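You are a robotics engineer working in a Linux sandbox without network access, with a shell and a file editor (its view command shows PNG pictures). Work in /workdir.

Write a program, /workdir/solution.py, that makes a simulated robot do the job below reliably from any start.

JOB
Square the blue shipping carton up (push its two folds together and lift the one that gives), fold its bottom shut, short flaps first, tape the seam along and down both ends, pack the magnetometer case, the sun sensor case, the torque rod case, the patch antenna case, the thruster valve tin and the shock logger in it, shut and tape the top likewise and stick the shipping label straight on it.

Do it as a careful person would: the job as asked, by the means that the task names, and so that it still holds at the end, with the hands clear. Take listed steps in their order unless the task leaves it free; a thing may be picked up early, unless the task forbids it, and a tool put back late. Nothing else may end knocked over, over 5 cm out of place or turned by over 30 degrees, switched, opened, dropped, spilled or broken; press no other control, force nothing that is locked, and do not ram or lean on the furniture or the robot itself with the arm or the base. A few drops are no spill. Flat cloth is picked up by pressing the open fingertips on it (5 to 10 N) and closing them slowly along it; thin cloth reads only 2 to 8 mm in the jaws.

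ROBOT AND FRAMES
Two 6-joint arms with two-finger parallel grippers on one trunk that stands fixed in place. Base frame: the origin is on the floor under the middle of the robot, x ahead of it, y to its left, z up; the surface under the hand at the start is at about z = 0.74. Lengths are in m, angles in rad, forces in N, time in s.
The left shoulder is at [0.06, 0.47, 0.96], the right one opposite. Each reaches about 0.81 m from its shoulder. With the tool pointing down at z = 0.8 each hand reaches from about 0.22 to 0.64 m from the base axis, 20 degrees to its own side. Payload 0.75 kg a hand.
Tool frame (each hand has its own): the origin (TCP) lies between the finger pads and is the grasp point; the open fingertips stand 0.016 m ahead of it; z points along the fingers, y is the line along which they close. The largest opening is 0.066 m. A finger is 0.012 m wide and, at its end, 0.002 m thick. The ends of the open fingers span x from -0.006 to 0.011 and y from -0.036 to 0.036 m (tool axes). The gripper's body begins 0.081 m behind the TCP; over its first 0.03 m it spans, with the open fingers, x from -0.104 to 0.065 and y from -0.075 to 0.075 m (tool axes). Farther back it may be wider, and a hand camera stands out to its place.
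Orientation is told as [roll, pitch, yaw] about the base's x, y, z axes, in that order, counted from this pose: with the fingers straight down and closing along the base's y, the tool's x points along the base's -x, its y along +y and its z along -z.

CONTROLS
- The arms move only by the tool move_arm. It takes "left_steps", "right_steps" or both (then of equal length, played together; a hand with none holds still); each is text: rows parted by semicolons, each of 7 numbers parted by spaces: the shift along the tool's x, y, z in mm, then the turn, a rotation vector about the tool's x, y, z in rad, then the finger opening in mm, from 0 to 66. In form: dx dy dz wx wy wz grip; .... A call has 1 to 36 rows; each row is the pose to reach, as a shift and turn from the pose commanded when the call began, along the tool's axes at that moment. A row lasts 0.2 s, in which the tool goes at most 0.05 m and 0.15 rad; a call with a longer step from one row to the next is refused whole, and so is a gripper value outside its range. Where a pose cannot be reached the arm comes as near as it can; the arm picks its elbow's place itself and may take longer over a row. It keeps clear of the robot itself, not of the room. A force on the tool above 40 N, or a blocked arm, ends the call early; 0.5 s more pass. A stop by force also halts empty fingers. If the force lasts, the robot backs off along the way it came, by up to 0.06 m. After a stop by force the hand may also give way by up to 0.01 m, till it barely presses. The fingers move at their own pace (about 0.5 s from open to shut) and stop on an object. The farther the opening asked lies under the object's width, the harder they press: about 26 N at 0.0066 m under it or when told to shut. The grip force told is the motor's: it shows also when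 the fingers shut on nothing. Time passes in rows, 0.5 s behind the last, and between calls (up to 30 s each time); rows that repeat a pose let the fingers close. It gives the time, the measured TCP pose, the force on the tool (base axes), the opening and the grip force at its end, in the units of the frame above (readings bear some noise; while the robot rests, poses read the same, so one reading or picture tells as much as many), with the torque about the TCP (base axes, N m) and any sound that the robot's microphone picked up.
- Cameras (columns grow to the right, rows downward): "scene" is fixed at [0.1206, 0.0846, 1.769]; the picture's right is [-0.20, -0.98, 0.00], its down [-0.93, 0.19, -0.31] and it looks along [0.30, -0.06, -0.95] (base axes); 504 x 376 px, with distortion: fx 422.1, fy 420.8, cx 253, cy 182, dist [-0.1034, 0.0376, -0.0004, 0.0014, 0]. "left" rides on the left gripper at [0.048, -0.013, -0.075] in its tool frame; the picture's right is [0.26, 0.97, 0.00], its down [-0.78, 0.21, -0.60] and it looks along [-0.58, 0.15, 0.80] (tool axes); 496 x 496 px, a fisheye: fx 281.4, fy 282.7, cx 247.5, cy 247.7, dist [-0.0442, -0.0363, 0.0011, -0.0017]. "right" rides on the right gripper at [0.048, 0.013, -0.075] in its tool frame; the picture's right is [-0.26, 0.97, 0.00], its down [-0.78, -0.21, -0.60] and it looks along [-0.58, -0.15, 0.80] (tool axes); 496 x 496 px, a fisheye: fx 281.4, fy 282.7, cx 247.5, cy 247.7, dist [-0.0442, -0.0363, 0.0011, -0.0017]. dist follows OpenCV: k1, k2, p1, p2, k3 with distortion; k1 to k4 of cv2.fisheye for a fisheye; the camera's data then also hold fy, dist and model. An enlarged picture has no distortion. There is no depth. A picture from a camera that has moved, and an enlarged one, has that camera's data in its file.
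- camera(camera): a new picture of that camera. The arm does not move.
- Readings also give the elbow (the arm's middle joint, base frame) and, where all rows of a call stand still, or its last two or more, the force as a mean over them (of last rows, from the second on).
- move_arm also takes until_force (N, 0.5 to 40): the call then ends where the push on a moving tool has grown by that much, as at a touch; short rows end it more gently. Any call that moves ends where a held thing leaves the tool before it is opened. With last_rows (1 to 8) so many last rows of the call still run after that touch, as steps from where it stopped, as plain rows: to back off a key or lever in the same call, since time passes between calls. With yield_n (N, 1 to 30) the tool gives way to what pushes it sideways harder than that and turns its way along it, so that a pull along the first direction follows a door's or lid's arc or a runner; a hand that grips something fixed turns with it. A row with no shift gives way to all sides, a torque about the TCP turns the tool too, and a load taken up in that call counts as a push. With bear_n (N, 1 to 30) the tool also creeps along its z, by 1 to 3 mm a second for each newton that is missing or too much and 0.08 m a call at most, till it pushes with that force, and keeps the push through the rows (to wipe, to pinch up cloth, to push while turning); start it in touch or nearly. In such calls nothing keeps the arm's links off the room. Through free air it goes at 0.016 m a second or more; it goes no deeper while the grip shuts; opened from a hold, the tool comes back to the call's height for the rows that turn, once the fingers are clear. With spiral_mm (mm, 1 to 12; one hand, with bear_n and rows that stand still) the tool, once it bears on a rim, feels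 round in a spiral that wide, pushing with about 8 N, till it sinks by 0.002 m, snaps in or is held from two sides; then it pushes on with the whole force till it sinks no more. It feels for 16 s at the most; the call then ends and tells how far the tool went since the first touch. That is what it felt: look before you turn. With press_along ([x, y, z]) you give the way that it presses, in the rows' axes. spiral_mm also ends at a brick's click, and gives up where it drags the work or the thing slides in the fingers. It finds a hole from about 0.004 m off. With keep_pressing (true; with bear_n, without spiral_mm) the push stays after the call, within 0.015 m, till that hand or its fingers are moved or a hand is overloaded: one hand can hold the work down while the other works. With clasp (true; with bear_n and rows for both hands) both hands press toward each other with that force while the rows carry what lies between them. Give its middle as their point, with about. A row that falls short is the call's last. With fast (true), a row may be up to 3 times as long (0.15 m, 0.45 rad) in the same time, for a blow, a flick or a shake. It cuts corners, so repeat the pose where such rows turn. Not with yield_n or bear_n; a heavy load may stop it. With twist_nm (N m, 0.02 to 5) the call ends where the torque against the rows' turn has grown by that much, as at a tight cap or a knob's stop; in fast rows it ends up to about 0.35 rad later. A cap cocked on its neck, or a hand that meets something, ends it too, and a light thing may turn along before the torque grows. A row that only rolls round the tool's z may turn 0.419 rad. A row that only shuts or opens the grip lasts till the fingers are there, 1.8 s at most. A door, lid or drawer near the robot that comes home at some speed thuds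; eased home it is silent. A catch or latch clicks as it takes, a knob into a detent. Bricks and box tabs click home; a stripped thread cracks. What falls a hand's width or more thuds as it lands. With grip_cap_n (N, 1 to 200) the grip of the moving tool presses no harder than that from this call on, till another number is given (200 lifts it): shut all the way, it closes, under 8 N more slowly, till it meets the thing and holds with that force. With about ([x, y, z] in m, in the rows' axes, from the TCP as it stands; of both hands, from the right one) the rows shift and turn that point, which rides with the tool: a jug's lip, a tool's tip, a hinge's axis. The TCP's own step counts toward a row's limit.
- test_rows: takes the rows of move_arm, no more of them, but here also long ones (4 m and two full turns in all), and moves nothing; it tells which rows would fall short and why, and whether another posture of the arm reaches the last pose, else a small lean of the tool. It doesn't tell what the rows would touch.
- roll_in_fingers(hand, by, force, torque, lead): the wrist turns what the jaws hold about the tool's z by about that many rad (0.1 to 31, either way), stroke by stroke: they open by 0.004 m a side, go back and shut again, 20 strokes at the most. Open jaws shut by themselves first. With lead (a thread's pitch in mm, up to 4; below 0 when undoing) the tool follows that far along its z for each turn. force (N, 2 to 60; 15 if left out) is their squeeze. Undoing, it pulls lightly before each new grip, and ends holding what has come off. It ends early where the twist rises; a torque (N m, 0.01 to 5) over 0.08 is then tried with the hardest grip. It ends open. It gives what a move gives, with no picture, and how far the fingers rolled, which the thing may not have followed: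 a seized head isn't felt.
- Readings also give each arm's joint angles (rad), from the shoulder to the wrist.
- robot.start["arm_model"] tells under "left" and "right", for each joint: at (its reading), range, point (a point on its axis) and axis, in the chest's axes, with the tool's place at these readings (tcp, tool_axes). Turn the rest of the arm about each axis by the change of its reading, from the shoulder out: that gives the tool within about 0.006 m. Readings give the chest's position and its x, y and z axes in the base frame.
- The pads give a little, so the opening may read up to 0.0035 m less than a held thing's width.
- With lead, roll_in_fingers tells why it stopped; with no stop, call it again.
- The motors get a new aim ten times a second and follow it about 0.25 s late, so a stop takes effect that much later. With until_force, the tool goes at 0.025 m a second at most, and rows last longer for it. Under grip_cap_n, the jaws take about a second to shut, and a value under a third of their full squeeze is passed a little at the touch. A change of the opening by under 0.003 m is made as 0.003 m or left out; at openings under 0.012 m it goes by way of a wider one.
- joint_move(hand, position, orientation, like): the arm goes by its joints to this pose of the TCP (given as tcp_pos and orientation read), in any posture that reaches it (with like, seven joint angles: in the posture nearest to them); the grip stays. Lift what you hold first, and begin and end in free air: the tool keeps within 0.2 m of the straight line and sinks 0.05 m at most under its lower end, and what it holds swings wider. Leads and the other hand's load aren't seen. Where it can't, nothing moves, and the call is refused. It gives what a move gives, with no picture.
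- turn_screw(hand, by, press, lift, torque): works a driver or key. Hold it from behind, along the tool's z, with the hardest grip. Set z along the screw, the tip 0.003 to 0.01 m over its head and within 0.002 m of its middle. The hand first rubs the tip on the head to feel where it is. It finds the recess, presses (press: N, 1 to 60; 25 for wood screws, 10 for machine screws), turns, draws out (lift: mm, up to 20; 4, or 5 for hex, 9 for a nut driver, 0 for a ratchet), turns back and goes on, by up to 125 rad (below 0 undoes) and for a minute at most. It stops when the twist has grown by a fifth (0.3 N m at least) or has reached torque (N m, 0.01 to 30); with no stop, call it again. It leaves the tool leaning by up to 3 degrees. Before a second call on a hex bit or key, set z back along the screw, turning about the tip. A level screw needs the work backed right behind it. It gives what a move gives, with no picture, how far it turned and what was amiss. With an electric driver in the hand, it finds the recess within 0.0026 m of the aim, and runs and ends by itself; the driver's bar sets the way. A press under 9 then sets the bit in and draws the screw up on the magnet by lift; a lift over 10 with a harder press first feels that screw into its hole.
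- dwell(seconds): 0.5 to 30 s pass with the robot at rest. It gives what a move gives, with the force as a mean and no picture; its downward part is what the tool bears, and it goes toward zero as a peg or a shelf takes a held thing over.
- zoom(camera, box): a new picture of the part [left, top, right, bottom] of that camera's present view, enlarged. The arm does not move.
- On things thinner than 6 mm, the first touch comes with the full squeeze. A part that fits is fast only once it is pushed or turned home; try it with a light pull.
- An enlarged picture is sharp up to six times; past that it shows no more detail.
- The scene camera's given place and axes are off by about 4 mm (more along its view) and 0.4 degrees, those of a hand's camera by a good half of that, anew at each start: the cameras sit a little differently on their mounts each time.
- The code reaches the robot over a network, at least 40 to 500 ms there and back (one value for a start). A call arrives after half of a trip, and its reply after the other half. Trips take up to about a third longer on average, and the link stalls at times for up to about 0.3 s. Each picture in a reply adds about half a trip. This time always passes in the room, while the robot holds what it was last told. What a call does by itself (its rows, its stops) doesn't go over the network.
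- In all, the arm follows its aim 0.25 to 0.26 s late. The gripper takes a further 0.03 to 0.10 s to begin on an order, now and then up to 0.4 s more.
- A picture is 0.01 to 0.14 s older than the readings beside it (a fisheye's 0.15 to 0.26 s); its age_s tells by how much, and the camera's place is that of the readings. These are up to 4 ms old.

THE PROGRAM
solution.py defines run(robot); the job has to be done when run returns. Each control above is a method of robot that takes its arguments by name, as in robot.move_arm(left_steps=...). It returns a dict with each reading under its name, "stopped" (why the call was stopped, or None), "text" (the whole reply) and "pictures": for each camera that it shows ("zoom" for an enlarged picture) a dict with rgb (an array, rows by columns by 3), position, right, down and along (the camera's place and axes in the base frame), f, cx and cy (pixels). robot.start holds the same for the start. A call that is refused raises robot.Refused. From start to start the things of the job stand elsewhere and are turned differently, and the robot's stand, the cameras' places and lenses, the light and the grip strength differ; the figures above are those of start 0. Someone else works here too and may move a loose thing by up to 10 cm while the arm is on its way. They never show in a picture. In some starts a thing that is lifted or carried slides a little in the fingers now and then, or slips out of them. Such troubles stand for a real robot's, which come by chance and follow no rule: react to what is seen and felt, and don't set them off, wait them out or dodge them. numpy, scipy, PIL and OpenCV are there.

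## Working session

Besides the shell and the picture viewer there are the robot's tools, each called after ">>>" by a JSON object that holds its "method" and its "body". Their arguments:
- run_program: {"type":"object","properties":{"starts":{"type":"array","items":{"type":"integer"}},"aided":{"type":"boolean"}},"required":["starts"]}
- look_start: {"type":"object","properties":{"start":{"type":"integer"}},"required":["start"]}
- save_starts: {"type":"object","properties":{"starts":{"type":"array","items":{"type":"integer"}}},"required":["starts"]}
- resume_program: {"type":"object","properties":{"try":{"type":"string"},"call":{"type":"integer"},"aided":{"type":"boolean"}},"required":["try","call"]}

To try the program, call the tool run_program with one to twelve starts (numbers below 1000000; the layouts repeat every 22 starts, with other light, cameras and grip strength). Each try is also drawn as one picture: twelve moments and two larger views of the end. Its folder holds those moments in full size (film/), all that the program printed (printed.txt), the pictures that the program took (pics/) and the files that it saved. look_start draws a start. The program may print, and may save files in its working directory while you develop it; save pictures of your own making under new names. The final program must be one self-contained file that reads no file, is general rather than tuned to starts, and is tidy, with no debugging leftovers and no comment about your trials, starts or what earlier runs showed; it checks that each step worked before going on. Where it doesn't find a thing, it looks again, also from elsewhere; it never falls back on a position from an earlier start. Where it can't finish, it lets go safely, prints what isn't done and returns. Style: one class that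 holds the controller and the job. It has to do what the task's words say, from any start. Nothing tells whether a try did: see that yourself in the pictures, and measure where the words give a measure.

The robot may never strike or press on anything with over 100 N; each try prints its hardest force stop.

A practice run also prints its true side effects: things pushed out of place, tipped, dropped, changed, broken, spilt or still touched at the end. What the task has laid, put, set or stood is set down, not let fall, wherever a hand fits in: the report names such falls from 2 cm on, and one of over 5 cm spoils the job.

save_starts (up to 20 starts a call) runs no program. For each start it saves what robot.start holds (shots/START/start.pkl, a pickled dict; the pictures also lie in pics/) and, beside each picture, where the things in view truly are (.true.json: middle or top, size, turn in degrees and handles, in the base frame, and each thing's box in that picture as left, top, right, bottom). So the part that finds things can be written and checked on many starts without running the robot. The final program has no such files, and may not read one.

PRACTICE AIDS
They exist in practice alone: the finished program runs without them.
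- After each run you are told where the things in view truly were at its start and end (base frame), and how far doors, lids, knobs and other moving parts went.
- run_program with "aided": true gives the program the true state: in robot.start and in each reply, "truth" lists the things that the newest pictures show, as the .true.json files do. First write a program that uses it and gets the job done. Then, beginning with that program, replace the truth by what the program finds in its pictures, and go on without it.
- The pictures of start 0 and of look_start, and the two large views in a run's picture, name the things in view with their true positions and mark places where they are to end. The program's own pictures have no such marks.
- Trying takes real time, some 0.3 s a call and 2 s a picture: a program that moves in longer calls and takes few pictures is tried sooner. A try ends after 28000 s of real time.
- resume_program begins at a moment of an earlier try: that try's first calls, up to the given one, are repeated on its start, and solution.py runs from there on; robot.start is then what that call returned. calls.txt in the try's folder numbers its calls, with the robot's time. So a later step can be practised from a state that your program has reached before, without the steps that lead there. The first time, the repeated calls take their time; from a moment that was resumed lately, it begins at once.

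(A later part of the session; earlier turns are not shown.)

```bash
cd /workdir/src; cat 60_flaps.py 70_pack.py; cat [0-8][0-9]_*.py > /tmp/final.py; awk 'length>120' /tmp/final.py; python3 -m pyflakes /tmp/final.py 2>&1 | head; grep -n "print(\|open(\|truth\|#.*start \|pickle" /tmp/final.py
```

```text
    # ------------------------------------------------------------ folding the flaps

    def flaps(self):
        """The upper flaps' angles in degrees: long, short, long, short."""
        return np.degrees(self.state[PART[FOLDS]][1:])

    def short_flaps_shut(self):
        return self.flaps()[1::2].min() > 76

    def at_short_flap(self, hand, T, angle, lean, out=0.0):
        """The inner finger of an open hand on the short flap on its side, and the way in which that flap gives."""
        inward = T[:3, 0] * (-1 if hand == LEFT else 1)
        along, onward = [inward * math.sin(a) + UP * math.cos(a) for a in (rad(angle), rad(angle + 90))]
        tip = T[:3, 3] - inward * (LENGTH + CARD) / 2 + UP * HINGE[1] + along * 0.05 - onward * (0.003 + out)
        H = pointing(tip, inward, np.interp(angle, (0, 70), (42, 33)), y=T[:3, 0])
        H = H @ pose((0, 0.03 if hand == LEFT else -0.03, 0), rot((0, rad(lean), 0)))
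        return H, onward

    def short_flap_path(self, hand, T, lean):
        return ([self.at_short_flap(hand, T, 0, lean, 0.035)[0]]
                + [self.at_short_flap(hand, T, angle, lean)[0] for angle in (0, 45, 90, 140)])

    def fold_short_flaps(self):
        """Push both short flaps in together, and hold them far past shut until they stay shut."""
        leans = {}

        def plan():
            goals = {}
            for hand in HANDS:
                leans[hand], q = self.easiest("fold the short flaps", (0, -12, 12, -24),
                                              lambda lean: {hand: self.short_flap_path(hand, self.where(CARTON), lean)},
                                              CARTON, opening=0.06)
                goals[hand] = q[hand], 0.06
            return goals

        def push(angles, share, out=0.0, speed=0.06):
            paths = {hand: [] for hand in HANDS}
            for hand, angle in itertools.product(HANDS, angles):
                H, onward = self.at_short_flap(hand, self.where(CARTON), angle, leans[hand], out)
                paths[hand].append(self.pressing(hand, H, onward * share * np.interp(angle, (0, 120, 136), (0, 5, 9))))
            return self.move(paths, speed)

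        for seconds in (15, 30, 30):
            self.approach(CARTON, plan)
            if push(range(0, 137, 8), 1):
                self.call("dwell", seconds=seconds)
            push(range(128, 70, -12), 0.3)
            out = self.where(CARTON)[:3, 0] * 0.012
            self.move({hand: [shifted(self.at(hand), out * side + UP * up) for up in (0.006, 0.09)]
                       for hand, side in SIDES}, 0.08)
            self.forget(FOLDS, value=np.radians((90, 0, 85, 0, 85)))
            self.park(*HANDS)
            self.see_carton((0, 85, 0, 85), (0, 55, 0, 55), (0, 0, 0, 0))
            if self.short_flaps_shut():
                return
        raise Failed("the short flaps don't stay shut")

    def at_long_flap(self, hand, T, angle, lean, out=0.0, along=0.03):
        """Shut fingers on the long flap that is the hand's own, and the way in which that flap gives."""
        inward = vec(0, 1 if hand == LEFT else -1, 0)
        radial, onward = [inward * math.sin(a) + UP * math.cos(a) for a in (rad(angle), rad(angle + 90))]
        tip = (vec(along, 0, HINGE[0]) - inward * (WIDTH + CARD) / 2 + radial * np.interp(angle, (0, 90), (0.065, 0.05))
               - onward * (0.004 + out))
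        H = pointing(tip, inward, np.interp(angle, (0, 90), (40, 30)), x=(1, 0, 0)) @ pitched(-lean)
        return T @ H, T[:3, :3] @ onward

    def straddle(self, T):
        """The left hand with a finger on each long flap, near their left ends."""
        return T @ pointing(vec(0.06, 0, TOP + 0.003), vec(-1, 0, 0), 40, x=(1, 0, 0))

    def beside_seam(self, T, choice):
        """The left hand on its own long flap, out of the tape gun's way."""
        along, turn = choice
        toward = heading(SQUARE + rad(turn))
        return T @ pointing(vec(along, -0.062, TOP + 0.003), toward, 40, x=toward)

    def long_flap_search(self, hand, T):
        """The choices, their paths and the opening with which a hand may fold its long flap."""
        def path(lean):
            poses = [self.at_long_flap(hand, T, *at)[0] for at in ((0, lean, 0.035), (45, lean), (90, lean))]
            return {hand: poses + [self.straddle(T) if hand == LEFT else shifted(poses[-1], -0.1 * T[:3, 0])]}

        return (25, 15, 35) if hand == LEFT else (0, -15, 15), path, 0

    def fold_long_flaps(self):
        """Fold both long flaps together, and leave the left hand holding them down."""
        leans = {}

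        def plan():
            goals = {}
            for hand in HANDS:
                choices, path, _ = self.long_flap_search(hand, self.where(CARTON))
                leans[hand], q = self.easiest("fold the long flaps", choices, path, CARTON, opening=0)
                goals[hand] = q[hand], 0
            return goals

        def pushing(hand, angle, force, along=0.03):
            H, onward = self.at_long_flap(hand, T, angle, leans[hand], along=along)
            return self.pressing(hand, H, onward * force)

        self.approach(CARTON, plan)
        T = self.where(CARTON)
        folding = {hand: [pushing(hand, angle, angle / 15) for angle in range(0, 91, 6)] for hand in HANDS}
        if not self.move(folding, 0.06):
            raise Failed("the long flaps don't fold")
        self.move({RIGHT: [pushing(RIGHT, 90, 4, along) for along in (-0.076, -0.07)]}, 0.05)
        first, turning = self.at_long_flap(LEFT, T, 90, leans[LEFT])[0], []
        for t in np.linspace(0.1, 1, 10):
            H = blend(first, self.straddle(T), t)
            H = shifted(H, UP * OPEN / 2 * t * abs(H[2, 1]))
            turning.append((self.pressing(LEFT, H, -UP * (6 + 10 * t)), OPEN * t))
        self.move({LEFT: turning}, 0.05)
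        self.move({RIGHT: shifted(self.at(RIGHT), UP * 0.08 + T[:3, 1] * 0.04)})
        self.forget(FOLDS, STANDING, np.radians([90] * 5))
        self.park(RIGHT)
        self.see_carton([90] * 4, (48, 90, 48, 90))
        if self.flaps()[::2].min() < 80:
            raise Failed("the long flaps aren't shut")
        if apart(T, self.where(CARTON))[1] > rad(7) and rehearse(RIGHT, self.stroke(self.where(CARTON)))[0] < 0.4:
            raise Failed("the carton has turned away")

    # ------------------------------------------------------------ packing

    def item_grasps(self, name, pitches):
        """Ways (hand pose in the thing's frame, width, pitch) to take a thing from the table by two of its sides.

        The hand rolls only so far that its upper finger still gets well below the thing's top.
        """
        T = self.where(name)
        edges = [edge for edge in self.boxes(name)[:, 1:].reshape(-1, 3)
                 if abs(edge[2]) < 0.002 and 0.009 < math.hypot(*edge) < 0.029]
        for side, pitch, edge, sign in itertools.product((0, 1, -1), pitches, edges, (1, -1)):
            width = 2 * math.hypot(*edge)
            roll = side * min(12, math.degrees((2 * (T[2, 3] - TABLE) - 0.014) / (width + 0.011)))
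            H = facing((*T[:2, 3], 0), -UP, y=edge * sign) @ rolled(roll) @ pitched(pitch)
            ends = apply(H, [(x, y * (width / 2 + 0.011), 0) for x in (-0.006, 0.011) for y in (-1, 1)])
            yield inverse(T) @ shifted(H, UP * (TABLE + 0.004 - ends[:, 2].min())), width, pitch

    def best_grasp(self, name, then=lambda hand, grasp: 1):
        """The easiest (ease, hand, grasp, joint angles over it); then(hand, grasp) tells how easy it is to go on."""
        T, best = self.where(name), (0,)

        def path(grasp):
            H = T @ grasp[0]
            return {hand: [backed(H, 0.085), H, shifted(backed(H, 0.03), UP * 0.03)]}

        hands = sorted(HANDS, key=lambda hand: math.dist(SHOULDER[hand], T[:3, 3]))
        for hand, pitch in itertools.product(hands, PITCHES):
            grasps = list(self.item_grasps(name, [pitch]))
            try:
                grasp, q = self.easiest("take the " + name, grasps, path, name, "table", least=1.2 * best[0], most=0.7,
                                        opening=grasps[0][1] + 0.018)
            except Failed:
                continue
            ease = min(self.ease, then(hand, grasp))
            if ease > 1.2 * best[0]:
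                best = ease, hand, grasp, q[hand]
        return best

    def glide(self, hand, path, speed, slack=0.008):
        """Lead a hand along a path. Tells whether nothing holds it back at the end."""
        return (self.move({hand: path}, speed, rest=1) and np.linalg.norm(self.lag(hand)) < slack
                and self.reading[hand + "_force"][2] < 18)

    def pick(self, name, *then):
        """Take a thing up from the table. Gives the hand that holds it, and the grasp."""
        chosen = []

        def plan():
            ease, *chosen[:] = self.best_grasp(name, *then)
            if not ease:
                raise Failed(f"there is no room to take the {name}")
            self.park(OTHER[chosen[0]])
            return {chosen[0]: (chosen[2], chosen[1][1] + 0.018)}

        self.approach(name, plan)
        hand, (hold, width, _), _ = chosen
        H = self.where(name) @ hold
        if not (self.glide(hand, [backed(H, 0.035), backed(H, 0.012)], 0.07)
                and self.glide(hand, shifted(H, -self.lag(hand)), 0.03)):
            raise Failed(f"the fingers don't get round the {name}")
        self.set_grip({hand: 0})
        if abs(self.gap(hand) - width) > 0.006:
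            raise Failed(f"the {name} isn't between the fingers")
        self.hold(hand, name, hold)
        self.move({hand: [shifted(H, UP * 0.012), shifted(backed(H, 0.03), UP * 0.03)]}, 0.05)
        return chosen[:2]

    def put(self, hand, name, path, q):
        """Take what a hand holds down a path, set it on what it meets in the last stretch, and go back the same way.

        Gives the thing's pose, once the hand's camera has shown that it, and not bare card, is there.
        """
        self.travel(hand, q)
        if not self.glide(hand, path[1:-1], 0.07, 0.012):
            raise Failed(f"something is in the way of the {name}")
        for t in (0.35, 0.7, 1):
            if not self.glide(hand, blend(path[-2], path[-1], t), 0.03):
                break
        T = self.at(hand) @ inverse(self.holds[name])
        self.let_go(hand, self.gap(hand) + 0.013)
        self.move({hand: path[-2]}, 0.07)
        top = apply(T, circle(UP * ITEMS[name][2] / 2, 0.012))
        bare = self.looks_like(CARTON, top, hand, 0.05).mean() > 0.85
        self.move({hand: path[-3::-1]}, 0.07)
        if bare:
            self.expect(name, T)
            self.fallen.add(name)
            raise Failed(f"the {name} isn't where it was set down")
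        return T

    def draw_nearer(self, name):
        """Draw a thing toward a shoulder, with the fingertips pressed on its top, if there is room for that.

        They press just beyond its middle or, if that is too far, as near to its edge as won't tip it. A hand that has
        to lean far is shut and rolled, so that the rubber still touches.
        """
        chosen = []

        def shift(hand, turn):
            return rot(UP * rad(turn)) @ unit((SHOULDER[hand] - self.where(name)[:3, 3]) * (1, 1, 0)) * 0.09

        def path(choice):
            far, (hand, turn), (tilt, roll), swivel = choice
            by, boxes = shift(hand, turn), self.boxes(name)
            spare = np.maximum(np.linalg.norm(boxes[0, 1:], axis=1) - 0.017, 0.001)
            nearer = 1 / (np.abs(unit(boxes[0, 1:]) @ unit(by)) / spare).max() if far else -0.006
            spot = vec(*boxes[0, 0, :2], corners(boxes)[..., 2].max()) + unit(by) * nearer
            corner = pose(R=rot(UP * rad(roll))) @ pose((-0.011, 0, 0))
            first, last = [pointing(p, -unit(shift(hand, swivel)), tilt, x=-UP) @ corner
                           for p, tilt in ((spot, tilt), (spot + by, min(tilt, 35)))]
            return {hand: [shifted(backed(first, 0.04), UP * 0.04), shifted(first, UP * 0.008), first, last,
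                           shifted(last, UP * 0.05)]}

        def plan():
            balls, others = balls_round(self.boxes(name)), self.surroundings(name, "table")
            ways = [(hand, turn) for turn in (0, 25, -25, 50, -50) for hand in HANDS
                    if min(clearance(balls + (*shift(hand, turn) * t, 0), others) for t in (0.3, 0.6, 1)) > 0.003]
            leans = (30, 0), (40, 0), (48, 65), (48, -65), (55, 65), (55, -65)
            choices = itertools.product((False, True), ways, leans, (0, 25, -25))
            chosen[:] = self.easiest("", choices, path, name, opening=0.012, least=0.17, most=0.45)
            self.park(*[hand for hand in HANDS if hand not in chosen[1]])
            return {hand: (q, 0 if chosen[0][2][1] else 0.012) for hand, q in chosen[1].items()}

        try:
            self.approach(name, plan)
        except Failed:
            return
        (hand, (_, over, first, last, away)), = path(chosen[0]).items()
        self.move({hand: over}, 0.06)
        self.move({hand: [self.pressing(hand, H, -UP * 7) for H in (first, last)] + [away]}, 0.03)
        self.expect(name, shifted(self.where(name), shift(*chosen[0][1])))
        self.park(hand)
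        self.check_place(name)

    def set_aside(self, name, ease):
        """Move a thing to where it is out of the way and easy to reach, if ease() is low and that can be done.

        One that is far is first drawn nearer; of one that is hemmed in, the neighbours are moved.
        """
        if name in self.fallen:
            self.check_place(name)
        for _ in range(3):
            if ease() >= 0.3 or self.best_grasp(name)[0] >= 0.3:
                break
            self.draw_nearer(name)
            for other in filter(self.base.__contains__, ITEMS):
                beside = 0 < apart(self.where(name), self.where(other))[0] < 0.1
                if beside and not self.best_grasp(name)[0] and self.best_grasp(other)[0]:
                    self.put_aside(self.pick(other)[0])
        if ease() < 0.3 and self.best_grasp(name)[0]:
            self.put_aside(self.pick(name)[0])

    def put_aside(self, hand):
        """Set what a hand holds down on a free place that is easy to reach."""
        name = self.holding[hand]
        T, hold = self.taken_from[name], self.holds[name]
        taken = np.vstack([self.surroundings("table", "platform"), self.work_space()])

        def path(choice):
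            place, turn = choice
            H = turned(T @ hold, UP * turn, T[:3, 3])
            H = shifted(H, place - T[:3, 3] - UP * 0.001)
            return {hand: [shifted(backed(H, 0.03), UP * 0.04), shifted(H, UP * 0.02), H]}

        places = [p for p in level_grid((self.edge + 0.07, -0.6), (0.6, 0.6), 0.025, T[2, 3]).reshape(-1, 3)
                  if 0.3 < math.dist(p[:2], SHOULDER[hand][:2]) < 0.53]
        places.sort(key=lambda p: math.dist(p, T[:3, 3]) - 8 * min(clearance(vec(*p, 0)[None], taken), 0.085))
        lying = azimuth((T @ hold)[:3, 0])
        choices = [(p, azimuth(SHOULDER[hand] - p) - lying + rad(turn)) for p in places[:12] for turn in (0, 60, -60)]
        choice, q = self.easiest("set down the " + name, choices, path, "table", most=0.6)
        self.expect(name, resting_on(self.put(hand, name, path(choice)[hand], q[hand]), T))
        self.park(hand)
        self.check_place(name)

    def work_space(self, longer=0.07, wider=0.11, ahead=0.02):
        """Where the carton is going to stand, with a margin."""
        x, y = self.spots(ACROSS)[0][:2, 3]
        return box((x + ahead, y, TABLE), (WIDTH + wider, LENGTH + longer, 0.4))

    def make_room(self):
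        """Clear the carton's place, and bring in what would be hard to reach once it stands there."""
        def ease():
            carton, self.fixtures[CARTON] = self.base.pop(CARTON), self.work_space(0.04, 0.04, 0)
            ease = self.best_grasp(name)[0]
            self.base[CARTON] = carton
            del self.fixtures[CARTON]
            return ease * (clearance(balls_round(self.boxes(name)), self.work_space()) > 0)

        self.look_round()
        for name in ITEMS:
            if not self.attempt(self.set_aside, name, ease):
                self.clear_hands()

    def slot_search(self, hand, name, grasp, T):
        """Ways for a held thing into its slot.

        The gripper's rail is nearly as wide as the carton. So the hand leans to the slot, and keeps each end of the
        rail away from its flap while that end passes the rim.
        """
        (x, y), (hold, width, own) = SLOTS[name], grasp
        ends = carton_boxes(SQUARE, np.zeros(4), SQUARE)[[3, 4, 9, 10]]
        body = np.vstack([finger_balls(width + 0.013), PALM])

        def path(choice):
            sign, pitch, lean = choice
            roll = math.degrees(math.asin(y / (0.112 * math.cos(rad(pitch)))))
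            R = rolled(roll) @ facing((0, 0, 0), -UP, y=(0, sign, 0)) @ pitched(pitch)
            thing = corners(placed(R @ inverse(hold), SHAPES[name])).reshape(-1, 3)
            low = shifted(R, vec(x, y, FLOOR - thing[:, 2].min()) - thing.mean(0) * (1, 1, 0))
            to_rim = HINGE[0] + FLAP - np.sort(apply(low, RAIL)[:, 2].reshape(2, 2, 2).min(axis=(0, 2)))
            first, second = [shifted(low, (0, aside * np.sign(y), up))
                             for aside, up in zip((0.005, -0.008), to_rim + (-0.005, 0.008))]
            high = turned(first, (0, rad(lean) * (1 if hand == LEFT else -1), 0), first[:3, 3])
            high = shifted(high, (-0.3 * x, 0, 0.215 - to_rim[0]))
            return [high, blend(high, first, 0.5), first, second, shifted(low, UP * 0.04), low]

        def margin(choice):
            return min(clearance(np.c_[apply(H, body[:, :3]), body[:, 3]], ends) for H in path(choice))

        pitches = [own + more for more in (0, 6, -6, 12, -12, 18, -18, 24, -24)
                   if -37 < own + more < 31 and ITEMS[name][0] * abs(more) < 1.5]
        choices = ((sign, pitch, lean) for least, most in ((0.011, 1), (0.004, 0.011)) for pitch in pitches
                   for lean in (0, 15, 30) for sign in (1, -1) if least < margin((sign, pitch, lean)) <= most)
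        return choices, lambda choice: {hand: [T @ H for H in path(choice)]}, width

    def ease_of_packing(self, T, most=0.9):
        """How easy it is to put in the things that are left, with the carton at a pose."""
        for name in filter(self.base.__contains__, ITEMS):
            hand = min(HANDS, key=lambda hand: math.dist(SHOULDER[hand], self.where(name)[:3, 3]))
            most = max(self.ease_of(self.slot_search(hand, name, next(self.item_grasps(name, [pitch])), T), most=most)
                       for pitch in (12, -24))
        return most

    def fell_in(self, name):
        """Tells whether a thing that slipped out of the hand went into the carton."""
        def over_carton(margin):
            place = apply(inverse(self.where(CARTON)), self.where(name)[:3, 3])
            return (np.abs(place[:2]) < vec(LENGTH, WIDTH) / 2 + margin).all()

        likely = over_carton(0.05)
        try:
            self.check_place(name)
        except Failed:
            if likely:
                return True
            raise
        return over_carton(0)

    def pack(self, name):
        """Set a thing down in its slot, after moving it or the carton if either is hard to reach."""
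        def ease(hand, grasp):
            return self.ease_of(self.slot_search(hand, name, grasp, self.where(CARTON)), most=0.7)

        if name in self.fallen and self.fell_in(name):
            del self.base[name]
            return
        self.check_place(name)
        if self.best_grasp(name, ease)[0] < 0.3:
            self.see_carton()
            if self.ease_of_packing(self.where(CARTON)) < 0.3:
                self.park(*HANDS)
                self.slide_open(ACROSS, self.ease_of_packing)
            self.set_aside(name, lambda: self.best_grasp(name, ease)[0])
        hand, grasp = self.pick(name, ease)
        self.see_carton()
        choices, path, _ = self.slot_search(hand, name, grasp, self.where(CARTON))
        choice, q = self.easiest("pack the " + name, choices, path, CARTON, most=0.7, laden=False)
        self.put(hand, name, path(choice)[hand], q[hand])
python3.13: No module named pyflakes
1266:                if self.shear() > rad(12) or self.room_to_open(self.where(CARTON)) or not self.slide_flat():
1276:    def room_to_open(self, T):
1560:    def slide_open(self, places, ease):
2351:                self.slide_open(ACROSS, self.ease_of_packing)
2511:            self.slide_open(ASLANT, self.ease_of_taping)
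2556:                print(f"Mishap: {mishap}.")
2580:        print(f"Not done: {'; '.join(undone)}." if undone else "The carton is packed, taped and labelled.")
```

```bash
cd /workdir/src; cat [0-8][0-9]_*.py > ../solution.py; cp -r /workdir/src /workdir/dev/src_final1; cp ../solution.py /workdir/dev/final1.py; cd ..; python3 -c "import ast;ast.parse(open('solution.py').read())"; wc -l solution.py; md5sum solution.py
```

```text
2584 solution.py
0217d7a7f97f243beaa7ada33fe686e7  solution.py
```

>>> {"method": "run_program", "body": {"starts": [201,202,203,204,206,207,208,209,210,211,212,213]}}

```text
start 201: the program ran to its end; ended at 1432 s after 595 calls; force stops 0; side effects: none; picture: runs/159_start201/film.png
truly, at the start (base frame, m): blue shipping carton middle [0.47, 0.005, 0.742], turned -90.0 degrees; magnetometer case middle [0.64, 0.16, 0.754], turned -96.0 degrees; blue shipping carton inside top [0.425, 0.005, 0.828], turned -90.0 degrees; sun sensor case middle [0.371, 0.182, 0.753], turned 133.0 degrees; torque rod case middle [0.575, 0.305, 0.754], turned 88.0 degrees; patch antenna case middle [0.5, 0.313, 0.751], turned -145.0 degrees; thruster valve tin middle [0.651, 0.271, 0.756], turned 103.0 degrees; shock logger middle [0.383, 0.393, 0.75], turned -32.0 degrees; shipping label middle [0.735, -0.4, 0.815], turned -90.0 degrees; blue shipping carton back bottom flap middle [0.376, -0.165, 0.752], turned to 0.0 degrees (shut 90.0, open 0.0); blue shipping carton front bottom flap middle [0.376, 0.005, 0.742], turned to 0.0 degrees (shut 90.0, open 0.0); blue shipping carton back wall middle [0.47, -0.165, 0.752], turned to 178.0 degrees (shut 90.0, open 0.0); blue shipping carton left bottom flap middle [0.38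, 0.04, 0.749], turned to 0.0 degrees (shut 90.0, open 0.0); blue shipping carton left wall middle [0.47, 0.04, 0.749], turned to 2.0 degrees (shut 90.0, open 0.0); blue shipping carton back top flap middle [0.564, -0.165, 0.752], turned to 0.0 degrees (shut 90.0, open 0.0); blue shipping carton left top flap middle [0.56, 0.04, 0.749], turned to 0.0 degrees (shut 90.0, open 0.0)
truly, at the end (base frame, m): blue shipping carton middle [0.436, -0.101, 0.792], turned -43.0 degrees; magnetometer case middle [0.457, -0.186, 0.761], turned -49.0 degrees; sun sensor case middle [0.4, -0.12, 0.759], turned 140.0 degrees; torque rod case middle [0.406, -0.223, 0.761], turned 140.0 degrees; patch antenna case middle [0.345, -0.078, 0.758], turned -127.0 degrees; thruster valve tin middle [0.345, -0.172, 0.761], turned 58.0 degrees; shock logger middle [0.296, -0.122, 0.757], turned 131.0 degrees; shipping label middle [0.346, -0.188, 0.845], turned 47.0 degrees
truly, parts that move: blue shipping carton back bottom flap turns from 90 (shut) to 0 (open) degrees: 0 at the start, 0 to 90.4 on the way, 90 at the end; blue shipping carton front bottom flap turns from 90 (shut) to 0 (open) degrees: 0 at the start, -0.8 to 90.3 on the way, 90 at the end; blue shipping carton back wall turns from 90 (shut) to 0 (open) degrees: 178 at the start, 45 to 178 on the way, 88.8 at the end; blue shipping carton left bottom flap turns from 90 (shut) to 0 (open) degrees: 0 at the start, 0 to 153.1 on the way, 89.7 at the end; blue shipping carton left wall turns from 90 (shut) to 0 (open) degrees: 2 at the start, 2 to 92.1 on the way, 91.2 at the end; blue shipping carton back top flap turns from 90 (shut) to 0 (open) degrees: 0 at the start, -1.2 to 90.3 on the way, 89.9 at the end; blue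 shipping carton left top flap turns from 90 (shut) to 0 (open) degrees: 0 at the start, 0 to 143.6 on the way, 89.9 at the end; blue shipping carton front top flap turns from 90 (shut) to 0 (open) degrees: 0 at the start, -2.4 to 90.3 on the way, 90.1 at the end
The carton is packed, taped and labelled.

start 202: the program ran to its end; ended at 1443 s after 588 calls; force stops 0; side effects: none; picture: runs/159_start202/film.png
truly, at the start (base frame, m): blue shipping carton middle [0.355, 0.014, 0.742], turned -77.0 degrees; magnetometer case middle [0.452, 0.347, 0.754], turned 130.0 degrees; blue shipping carton inside top [0.311, 0.004, 0.828], turned -77.0 degrees; sun sensor case middle [0.295, 0.361, 0.753], turned -83.0 degrees; torque rod case middle [0.651, 0.192, 0.754], turned -94.0 degrees; patch antenna case middle [0.435, 0.251, 0.751], turned -99.0 degrees; thruster valve tin middle [0.584, 0.302, 0.756], turned -6.0 degrees; shock logger middle [0.366, 0.467, 0.75], turned 113.0 degrees; shipping label middle [0.728, -0.359, 0.815], turned -74.0 degrees; blue shipping carton left wall middle [0.347, 0.048, 0.749], turned to 2.0 degrees (shut 90.0, open 0.0); blue shipping carton left bottom flap middle [0.259, 0.028, 0.749], turned to 0.0 degrees (shut 90.0, open 0.0); blue shipping carton front bottom flap middle [0.263, -0.007, 0.742], turned to 0.0 degrees (shut 90.0, open 0.0); blue shipping carton left top flap middle [0.435, 0.068, 0.749], turned to 0.0 degrees (shut 90.0, open 0.0); blue shipping carton front top flap middle [0.446, 0.035, 0.742], turned to 0.0 degrees (shut 90.0, open 0.0); blue shipping carton back wall middle [0.393, -0.152, 0.752], turned to 178.0 degrees (shut 90.0, open 0.0); blue shipping carton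 back bottom flap middle [0.301, -0.173, 0.752], turned to 0.0 degrees (shut 90.0, open 0.0)
truly, at the end (base frame, m): blue shipping carton middle [0.404, -0.063, 0.792], turned -36.0 degrees; magnetometer case middle [0.436, -0.146, 0.761], turned 142.0 degrees; sun sensor case middle [0.372, -0.099, 0.758], turned 144.0 degrees; patch antenna case middle [0.308, -0.055, 0.758], turned 150.0 degrees; thruster valve tin middle [0.319, -0.154, 0.761], turned 45.0 degrees; shock logger middle [0.27, -0.112, 0.757], turned -41.0 degrees; shipping label middle [0.326, -0.164, 0.846], turned 55.0 degrees
truly, parts that move: blue shipping carton left wall turns from 90 (shut) to 0 (open) degrees: 2 at the start, 2 to 92.1 on the way, 90.8 at the end; blue shipping carton left bottom flap turns from 90 (shut) to 0 (open) degrees: 0 at the start, 0 to 149.5 on the way, 89.7 at the end; blue shipping carton front bottom flap turns from 90 (shut) to 0 (open) degrees: 0 at the start, 0 to 90.3 on the way, 90 at the end; blue shipping carton left top flap turns from 90 (shut) to 0 (open) degrees: 0 at the start, 0 to 143.6 on the way, 89.9 at the end; blue shipping carton front top flap turns from 90 (shut) to 0 (open) degrees: 0 at the start, -0.1 to 90.3 on the way, 90.2 at the end; blue shipping carton back wall turns from 90 (shut) to 0 (open) degrees: 178 at the start, 45 to 178 on the way, 89.2 at the end; blue shipping carton back bottom flap turns from 90 (shut) to 0 (open) degrees: 0 at the start, -0.4 to 90.3 on the way, 90 at the end; blue shipping carton back top flap turns from 90 (shut) to 0 (open) degrees: 0 at the start, -1.3 to 90.3 on the way, 90 at the end
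Mishap: the magnetometer case slipped out of the left hand.
The carton is packed, taped and labelled.

start 203: the program ran to its end; ended at 1434 s after 620 calls; force stops 0; side effects: none; picture: runs/159_start203/film.png
truly, at the start (base frame, m): blue shipping carton middle [0.358, 0.023, 0.742], turned -89.0 degrees; magnetometer case middle [0.479, 0.206, 0.754], turned -82.0 degrees; blue shipping carton inside top [0.314, 0.022, 0.828], turned -89.0 degrees; sun sensor case middle [0.447, 0.359, 0.753], turned 106.0 degrees; torque rod case middle [0.589, 0.176, 0.754], turned -20.0 degrees; patch antenna case middle [0.486, 0.456, 0.751], turned 139.0 degrees; thruster valve tin middle [0.39, 0.237, 0.756], turned 4.0 degrees; shock logger middle [0.347, 0.336, 0.75], turned 145.0 degrees; shipping label middle [0.727, -0.324, 0.815], turned -91.0 degrees; blue shipping carton back wall middle [0.362, -0.147, 0.752], turned to 178.0 degrees (shut 90.0, open 0.0); blue shipping carton back bottom flap middle [0.268, -0.149, 0.752], turned to 0.0 degrees (shut 90.0, open 0.0); blue shipping carton left wall middle [0.357, 0.058, 0.749], turned to 2.0 degrees (shut 90.0, open 0.0); blue shipping carton front bottom flap middle [0.264, 0.021, 0.742], turned to 0.0 degrees (shut 90.0, open 0.0); blue shipping carton back top flap middle [0.456, -0.145, 0.752], turned to 0.0 degrees (shut 90.0, open 0.0); blue shipping carton left bottom flap middle [0.268, 0.056, 0.749], turned to 0.0 degrees (shut 90.0, open 0.0); blue shipping carton front top flap middle [0.452, 0.025, 0.742], turned to 0.0 degrees (shut 90.0, open 0.0)
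truly, at the end (base frame, m): blue shipping carton middle [0.396, -0.068, 0.792], turned -38.0 degrees; magnetometer case middle [0.429, -0.153, 0.761], turned 136.0 degrees; sun sensor case middle [0.364, -0.099, 0.758], turned -39.0 degrees; patch antenna case middle [0.306, -0.053, 0.758], turned 148.0 degrees; thruster valve tin middle [0.305, -0.153, 0.761], turned 9.0 degrees; shock logger middle [0.253, -0.104, 0.757], turned 136.0 degrees; shipping label middle [0.315, -0.164, 0.845], turned 52.0 degrees
truly, parts that move: blue shipping carton back wall turns from 90 (shut) to 0 (open) degrees: 178 at the start, 45 to 178 on the way, 89 at the end; blue shipping carton back bottom flap turns from 90 (shut) to 0 (open) degrees: 0 at the start, -0.1 to 90.3 on the way, 90 at the end; blue shipping carton left wall turns from 90 (shut) to 0 (open) degrees: 2 at the start, 2 to 92.1 on the way, 91 at the end; blue shipping carton front bottom flap turns from 90 (shut) to 0 (open) degrees: 0 at the start, -0.4 to 90.3 on the way, 90 at the end; blue shipping carton back top flap turns from 90 (shut) to 0 (open) degrees: 0 at the start, -1.3 to 90.3 on the way, 90 at the end; blue shipping carton left bottom flap turns from 90 (shut) to 0 (open) degrees: 0 at the start, 0 to 149.3 on the way, 89.7 at the end; blue shipping carton front top flap turns from 90 (shut) to 0 (open) degrees: 0 at the start, -1.6 to 90.3 on the way, 90.2 at the end; blue shipping carton left top flap turns from 90 (shut) to 0 (open) degrees: 0 at the start, 0 to 143.6 on the way, 89.9 at the end
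Mishap: something is in the way of the magnetometer case.
Mishap: the sun sensor case slipped out of the left hand.
Mishap: the torque rod case slipped out of the left hand.
The carton is packed, taped and labelled.

start 204: the program ran to its end; ended at 1605 s after 623 calls; force stops 0; side effects: none; picture: runs/159_start204/film.png
truly, at the start (base frame, m): blue shipping carton middle [0.423, 0.058, 0.742], turned -85.0 degrees; magnetometer case middle [0.492, 0.458, 0.754], turned 11.0 degrees; blue shipping carton inside top [0.379, 0.054, 0.828], turned -85.0 degrees; sun sensor case middle [0.303, 0.261, 0.753], turned 77.0 degrees; torque rod case middle [0.519, 0.311, 0.754], turned -170.0 degrees; patch antenna case middle [0.646, 0.377, 0.751], turned 22.0 degrees; thruster valve tin middle [0.382, 0.253, 0.756], turned -108.0 degrees; shock logger middle [0.355, 0.379, 0.75], turned -54.0 degrees; shipping label middle [0.76, -0.315, 0.815], turned -128.0 degrees; blue shipping carton back bottom flap middle [0.344, -0.119, 0.752], turned to 0.0 degrees (shut 90.0, open 0.0); blue shipping carton back wall middle [0.438, -0.111, 0.752], turned to 178.0 degrees (shut 90.0, open 0.0); blue shipping carton front bottom flap middle [0.33, 0.05, 0.742], turned to 0.0 degrees (shut 90.0, open 0.0); blue shipping carton left bottom flap middle [0.33, 0.085, 0.749], turned to 0.0 degrees (shut 90.0, open 0.0); blue shipping carton left wall middle [0.42, 0.093, 0.749], turned to 2.0 degrees (shut 90.0, open 0.0); blue shipping carton back top flap middle [0.531, -0.103, 0.752], turned to 0.0 degrees (shut 90.0, open 0.0); blue shipping carton front top flap middle [0.517, 0.066, 0.742], turned to 0.0 degrees (shut 90.0, open 0.0)
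truly, at the end (base frame, m): blue shipping carton middle [0.403, -0.062, 0.792], turned -37.0 degrees; magnetometer case middle [0.429, -0.146, 0.761], turned -42.0 degrees; blue shipping carton inside top [0.35, -0.131, 0.748], turned -37.0 degrees; sun sensor case middle [0.372, -0.093, 0.758], turned -37.0 degrees; torque rod case middle [0.382, -0.197, 0.761], turned 149.0 degrees; patch antenna case middle [0.312, -0.048, 0.758], turned -125.0 degrees; thruster valve tin middle [0.318, -0.157, 0.759], turned 125.0 degrees; shock logger middle [0.269, -0.11, 0.757], turned 139.0 degrees; shipping label middle [0.32, -0.157, 0.845], turned 51.0 degrees
truly, parts that move: blue shipping carton back bottom flap turns from 90 (shut) to 0 (open) degrees: 0 at the start, -0.8 to 90.3 on the way, 90 at the end; blue shipping carton back wall turns from 90 (shut) to 0 (open) degrees: 178 at the start, 45 to 178 on the way, 89.2 at the end; blue shipping carton front bottom flap turns from 90 (shut) to 0 (open) degrees: 0 at the start, 0 to 90.3 on the way, 90 at the end; blue shipping carton left bottom flap turns from 90 (shut) to 0 (open) degrees: 0 at the start, 0 to 149.7 on the way, 89.7 at the end; blue shipping carton left wall turns from 90 (shut) to 0 (open) degrees: 2 at the start, 2 to 111 on the way, 90.8 at the end; blue shipping carton back top flap turns from 90 (shut) to 0 (open) degrees: 0 at the start, -0.8 to 90.3 on the way, 90 at the end; blue shipping carton front top flap turns from 90 (shut) to 0 (open) degrees: 0 at the start, -0.7 to 90.3 on the way, 90.2 at the end; blue shipping carton left top flap turns from 90 (shut) to 0 (open) degrees: 0 at the start, 0 to 143.6 on the way, 89.9 at the end
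The carton is packed, taped and labelled.

start 206: the program ran to its end; ended at 1612 s after 620 calls; force stops 0; side effects: none; picture: runs/159_start206/film.png
truly, at the start (base frame, m): blue shipping carton middle [0.396, -0.042, 0.742], turned -89.0 degrees; magnetometer case middle [0.553, 0.166, 0.754], turned 115.0 degrees; blue shipping carton inside top [0.351, -0.043, 0.828], turned -89.0 degrees; sun sensor case middle [0.293, 0.323, 0.753], turned 84.0 degrees; torque rod case middle [0.381, 0.163, 0.754], turned 129.0 degrees; patch antenna case middle [0.48, 0.294, 0.751], turned 128.0 degrees; thruster valve tin middle [0.367, 0.385, 0.756], turned -117.0 degrees; shock logger middle [0.284, 0.191, 0.75], turned 113.0 degrees; shipping label middle [0.678, -0.42, 0.815], turned -109.0 degrees; blue shipping carton left bottom flap middle [0.305, -0.008, 0.749], turned to 0.0 degrees (shut 90.0, open 0.0); blue shipping carton front bottom flap middle [0.302, -0.043, 0.742], turned to 0.0 degrees (shut 90.0, open 0.0); blue shipping carton left wall middle [0.395, -0.007, 0.749], turned to 2.0 degrees (shut 90.0, open 0.0); blue shipping carton back bottom flap middle [0.304, -0.213, 0.752], turned to 0.0 degrees (shut 90.0, open 0.0); blue shipping carton back wall middle [0.398, -0.212, 0.752], turned to 178.0 degrees (shut 90.0, open 0.0); blue shipping carton left top flap middle [0.485, -0.006, 0.749], turned to 0.0 degrees (shut 90.0, open 0.0); blue shipping carton front top flap middle [0.49, -0.041, 0.742], turned to 0.0 degrees (shut 90.0, open 0.0)
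truly, at the end (base frame, m): blue shipping carton middle [0.408, -0.065, 0.792], turned -37.0 degrees; magnetometer case middle [0.434, -0.148, 0.761], turned 139.0 degrees; blue shipping carton inside top [0.356, -0.133, 0.748], turned -37.0 degrees; sun sensor case middle [0.375, -0.099, 0.758], turned -38.0 degrees; torque rod case middle [0.384, -0.196, 0.761], turned -35.0 degrees; patch antenna case middle [0.314, -0.052, 0.758], turned 58.0 degrees; thruster valve tin middle [0.319, -0.153, 0.761], turned -70.0 degrees; shock logger middle [0.273, -0.11, 0.757], turned -35.0 degrees; shipping label middle [0.329, -0.164, 0.845], turned 51.0 degrees; red tape gun middle [0.388, -0.443, 0.769], turned 24.0 degrees
truly, parts that move: blue shipping carton left bottom flap turns from 90 (shut) to 0 (open) degrees: 0 at the start, 0 to 149.6 on the way, 89.7 at the end; blue shipping carton front bottom flap turns from 90 (shut) to 0 (open) degrees: 0 at the start, -0.4 to 90.4 on the way, 90 at the end; blue shipping carton left wall turns from 90 (shut) to 0 (open) degrees: 2 at the start, 2 to 92.1 on the way, 90.7 at the end; blue shipping carton back bottom flap turns from 90 (shut) to 0 (open) degrees: 0 at the start, 0 to 90.3 on the way, 90 at the end; blue shipping carton back wall turns from 90 (shut) to 0 (open) degrees: 178 at the start, 45 to 178 on the way, 89.3 at the end; blue shipping carton left top flap turns from 90 (shut) to 0 (open) degrees: 0 at the start, 0 to 143.6 on the way, 89.9 at the end; blue shipping carton front top flap turns from 90 (shut) to 0 (open) degrees: 0 at the start, -0.6 to 90.3 on the way, 90.2 at the end; blue shipping carton back top flap turns from 90 (shut) to 0 (open) degrees: 0 at the start, -1.2 to 90.3 on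 the way, 89.9 at the end
Mishap: the shock logger isn't between the fingers.
The carton is packed, taped and labelled.

start 207: the program ran to its end; ended at 2066 s after 747 calls; force stops 0; side effects: none; picture: runs/159_start207/film.png
truly, at the start (base frame, m): blue shipping carton middle [0.349, -0.078, 0.742], turned -73.0 degrees; magnetometer case middle [0.572, -0.044, 0.754], turned -29.0 degrees; blue shipping carton inside top [0.306, -0.091, 0.828], turned -73.0 degrees; sun sensor case middle [0.438, 0.152, 0.753], turned 23.0 degrees; torque rod case middle [0.387, 0.322, 0.754], turned -88.0 degrees; patch antenna case middle [0.525, 0.33, 0.751], turned 83.0 degrees; thruster valve tin middle [0.591, 0.186, 0.756], turned 72.0 degrees; shock logger middle [0.433, 0.23, 0.75], turned 7.0 degrees; shipping label middle [0.687, -0.4, 0.815], turned -109.0 degrees; blue shipping carton left wall middle [0.338, -0.044, 0.749], turned to 2.0 degrees (shut 90.0, open 0.0); blue shipping carton front bottom flap middle [0.259, -0.105, 0.742], turned to 0.0 degrees (shut 90.0, open 0.0); blue shipping carton left bottom flap middle [0.252, -0.07, 0.749], turned to 0.0 degrees (shut 90.0, open 0.0); blue shipping carton back wall middle [0.397, -0.241, 0.752], turned to 178.0 degrees (shut 90.0, open 0.0); blue shipping carton back bottom flap middle [0.307, -0.268, 0.752], turned to 0.0 degrees (shut 90.0, open 0.0); blue shipping carton left top flap middle [0.425, -0.019, 0.749], turned to 0.0 degrees (shut 90.0, open 0.0); blue shipping carton front top flap middle [0.438, -0.051, 0.742], turned to 0.0 degrees (shut 90.0, open 0.0)
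truly, at the end (base frame, m): blue shipping carton middle [0.399, -0.058, 0.792], turned -33.0 degrees; blue shipping carton inside top [0.352, -0.131, 0.748], turned -33.0 degrees; sun sensor case middle [0.368, -0.091, 0.758], turned -32.0 degrees; torque rod case middle [0.382, -0.19, 0.761], turned -27.0 degrees; patch antenna case middle [0.304, -0.054, 0.758], turned -26.0 degrees; thruster valve tin middle [0.318, -0.15, 0.761], turned 3.0 degrees; shock logger middle [0.264, -0.113, 0.757], turned -32.0 degrees; shipping label middle [0.328, -0.163, 0.845], turned 57.0 degrees; red tape gun middle [0.43, -0.479, 0.769], turned 15.0 degrees
truly, parts that move: blue shipping carton left wall turns from 90 (shut) to 0 (open) degrees: 2 at the start, 2 to 92.1 on the way, 90.7 at the end; blue shipping carton front bottom flap turns from 90 (shut) to 0 (open) degrees: 0 at the start, -1 to 90.3 on the way, 90 at the end; blue shipping carton left bottom flap turns from 90 (shut) to 0 (open) degrees: 0 at the start, 0 to 150.4 on the way, 89.7 at the end; blue shipping carton back wall turns from 90 (shut) to 0 (open) degrees: 178 at the start, 45 to 178 on the way, 89.3 at the end; blue shipping carton back bottom flap turns from 90 (shut) to 0 (open) degrees: 0 at the start, -0.1 to 90.3 on the way, 90 at the end; blue shipping carton left top flap turns from 90 (shut) to 0 (open) degrees: 0 at the start, 0 to 143.6 on the way, 89.9 at the end; blue shipping carton front top flap turns from 90 (shut) to 0 (open) degrees: 0 at the start, -0.6 to 90.3 on the way, 90.1 at the end; blue shipping carton back top flap turns from 90 (shut) to 0 (open) degrees: 0 at the start, -2.6 to 90.3 on the way, 89.9 at the end
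Mishap: the tape has a gap.
The carton is packed, taped and labelled.

start 208: the program ran to its end; ended at 1550 s after 600 calls; force stops 0; side effects: none; picture: runs/159_start208/film.png
truly, at the start (base frame, m): blue shipping carton middle [0.355, -0.074, 0.742], turned -84.0 degrees; magnetometer case middle [0.652, -0.114, 0.754], turned -83.0 degrees; blue shipping carton inside top [0.311, -0.079, 0.828], turned -84.0 degrees; sun sensor case middle [0.372, 0.159, 0.753], turned -116.0 degrees; torque rod case middle [0.545, 0.074, 0.754], turned -58.0 degrees; patch antenna case middle [0.473, 0.323, 0.751], turned 87.0 degrees; thruster valve tin middle [0.65, 0.142, 0.756], turned 45.0 degrees; shock logger middle [0.539, 0.188, 0.75], turned -88.0 degrees; shipping label middle [0.681, -0.489, 0.815], turned -106.0 degrees; blue shipping carton left wall middle [0.352, -0.039, 0.749], turned to 2.0 degrees (shut 90.0, open 0.0); blue shipping carton left top flap middle [0.441, -0.03, 0.749], turned to 0.0 degrees (shut 90.0, open 0.0); blue shipping carton left bottom flap middle [0.262, -0.049, 0.749], turned to 0.0 degrees (shut 90.0, open 0.0); blue shipping carton back wall middle [0.374, -0.243, 0.752], turned to 178.0 degrees (shut 90.0, open 0.0); blue shipping carton front bottom flap middle [0.262, -0.084, 0.742], turned to 0.0 degrees (shut 90.0, open 0.0); blue shipping carton back bottom flap middle [0.28, -0.253, 0.752], turned to 0.0 degrees (shut 90.0, open 0.0); blue shipping carton front top flap middle [0.449, -0.064, 0.742], turned to 0.0 degrees (shut 90.0, open 0.0)
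truly, at the end (base frame, m): blue shipping carton middle [0.403, -0.063, 0.792], turned -37.0 degrees; magnetometer case middle [0.43, -0.148, 0.761], turned -43.0 degrees; blue shipping carton inside top [0.351, -0.132, 0.748], turned -37.0 degrees; sun sensor case middle [0.365, -0.093, 0.759], turned 142.0 degrees; torque rod case middle [0.381, -0.196, 0.761], turned 145.0 degrees; patch antenna case middle [0.306, -0.047, 0.758], turned 59.0 degrees; thruster valve tin middle [0.309, -0.147, 0.762], turned 49.0 degrees; shock logger middle [0.267, -0.107, 0.757], turned 144.0 degrees; shipping label middle [0.327, -0.16, 0.845], turned 53.0 degrees
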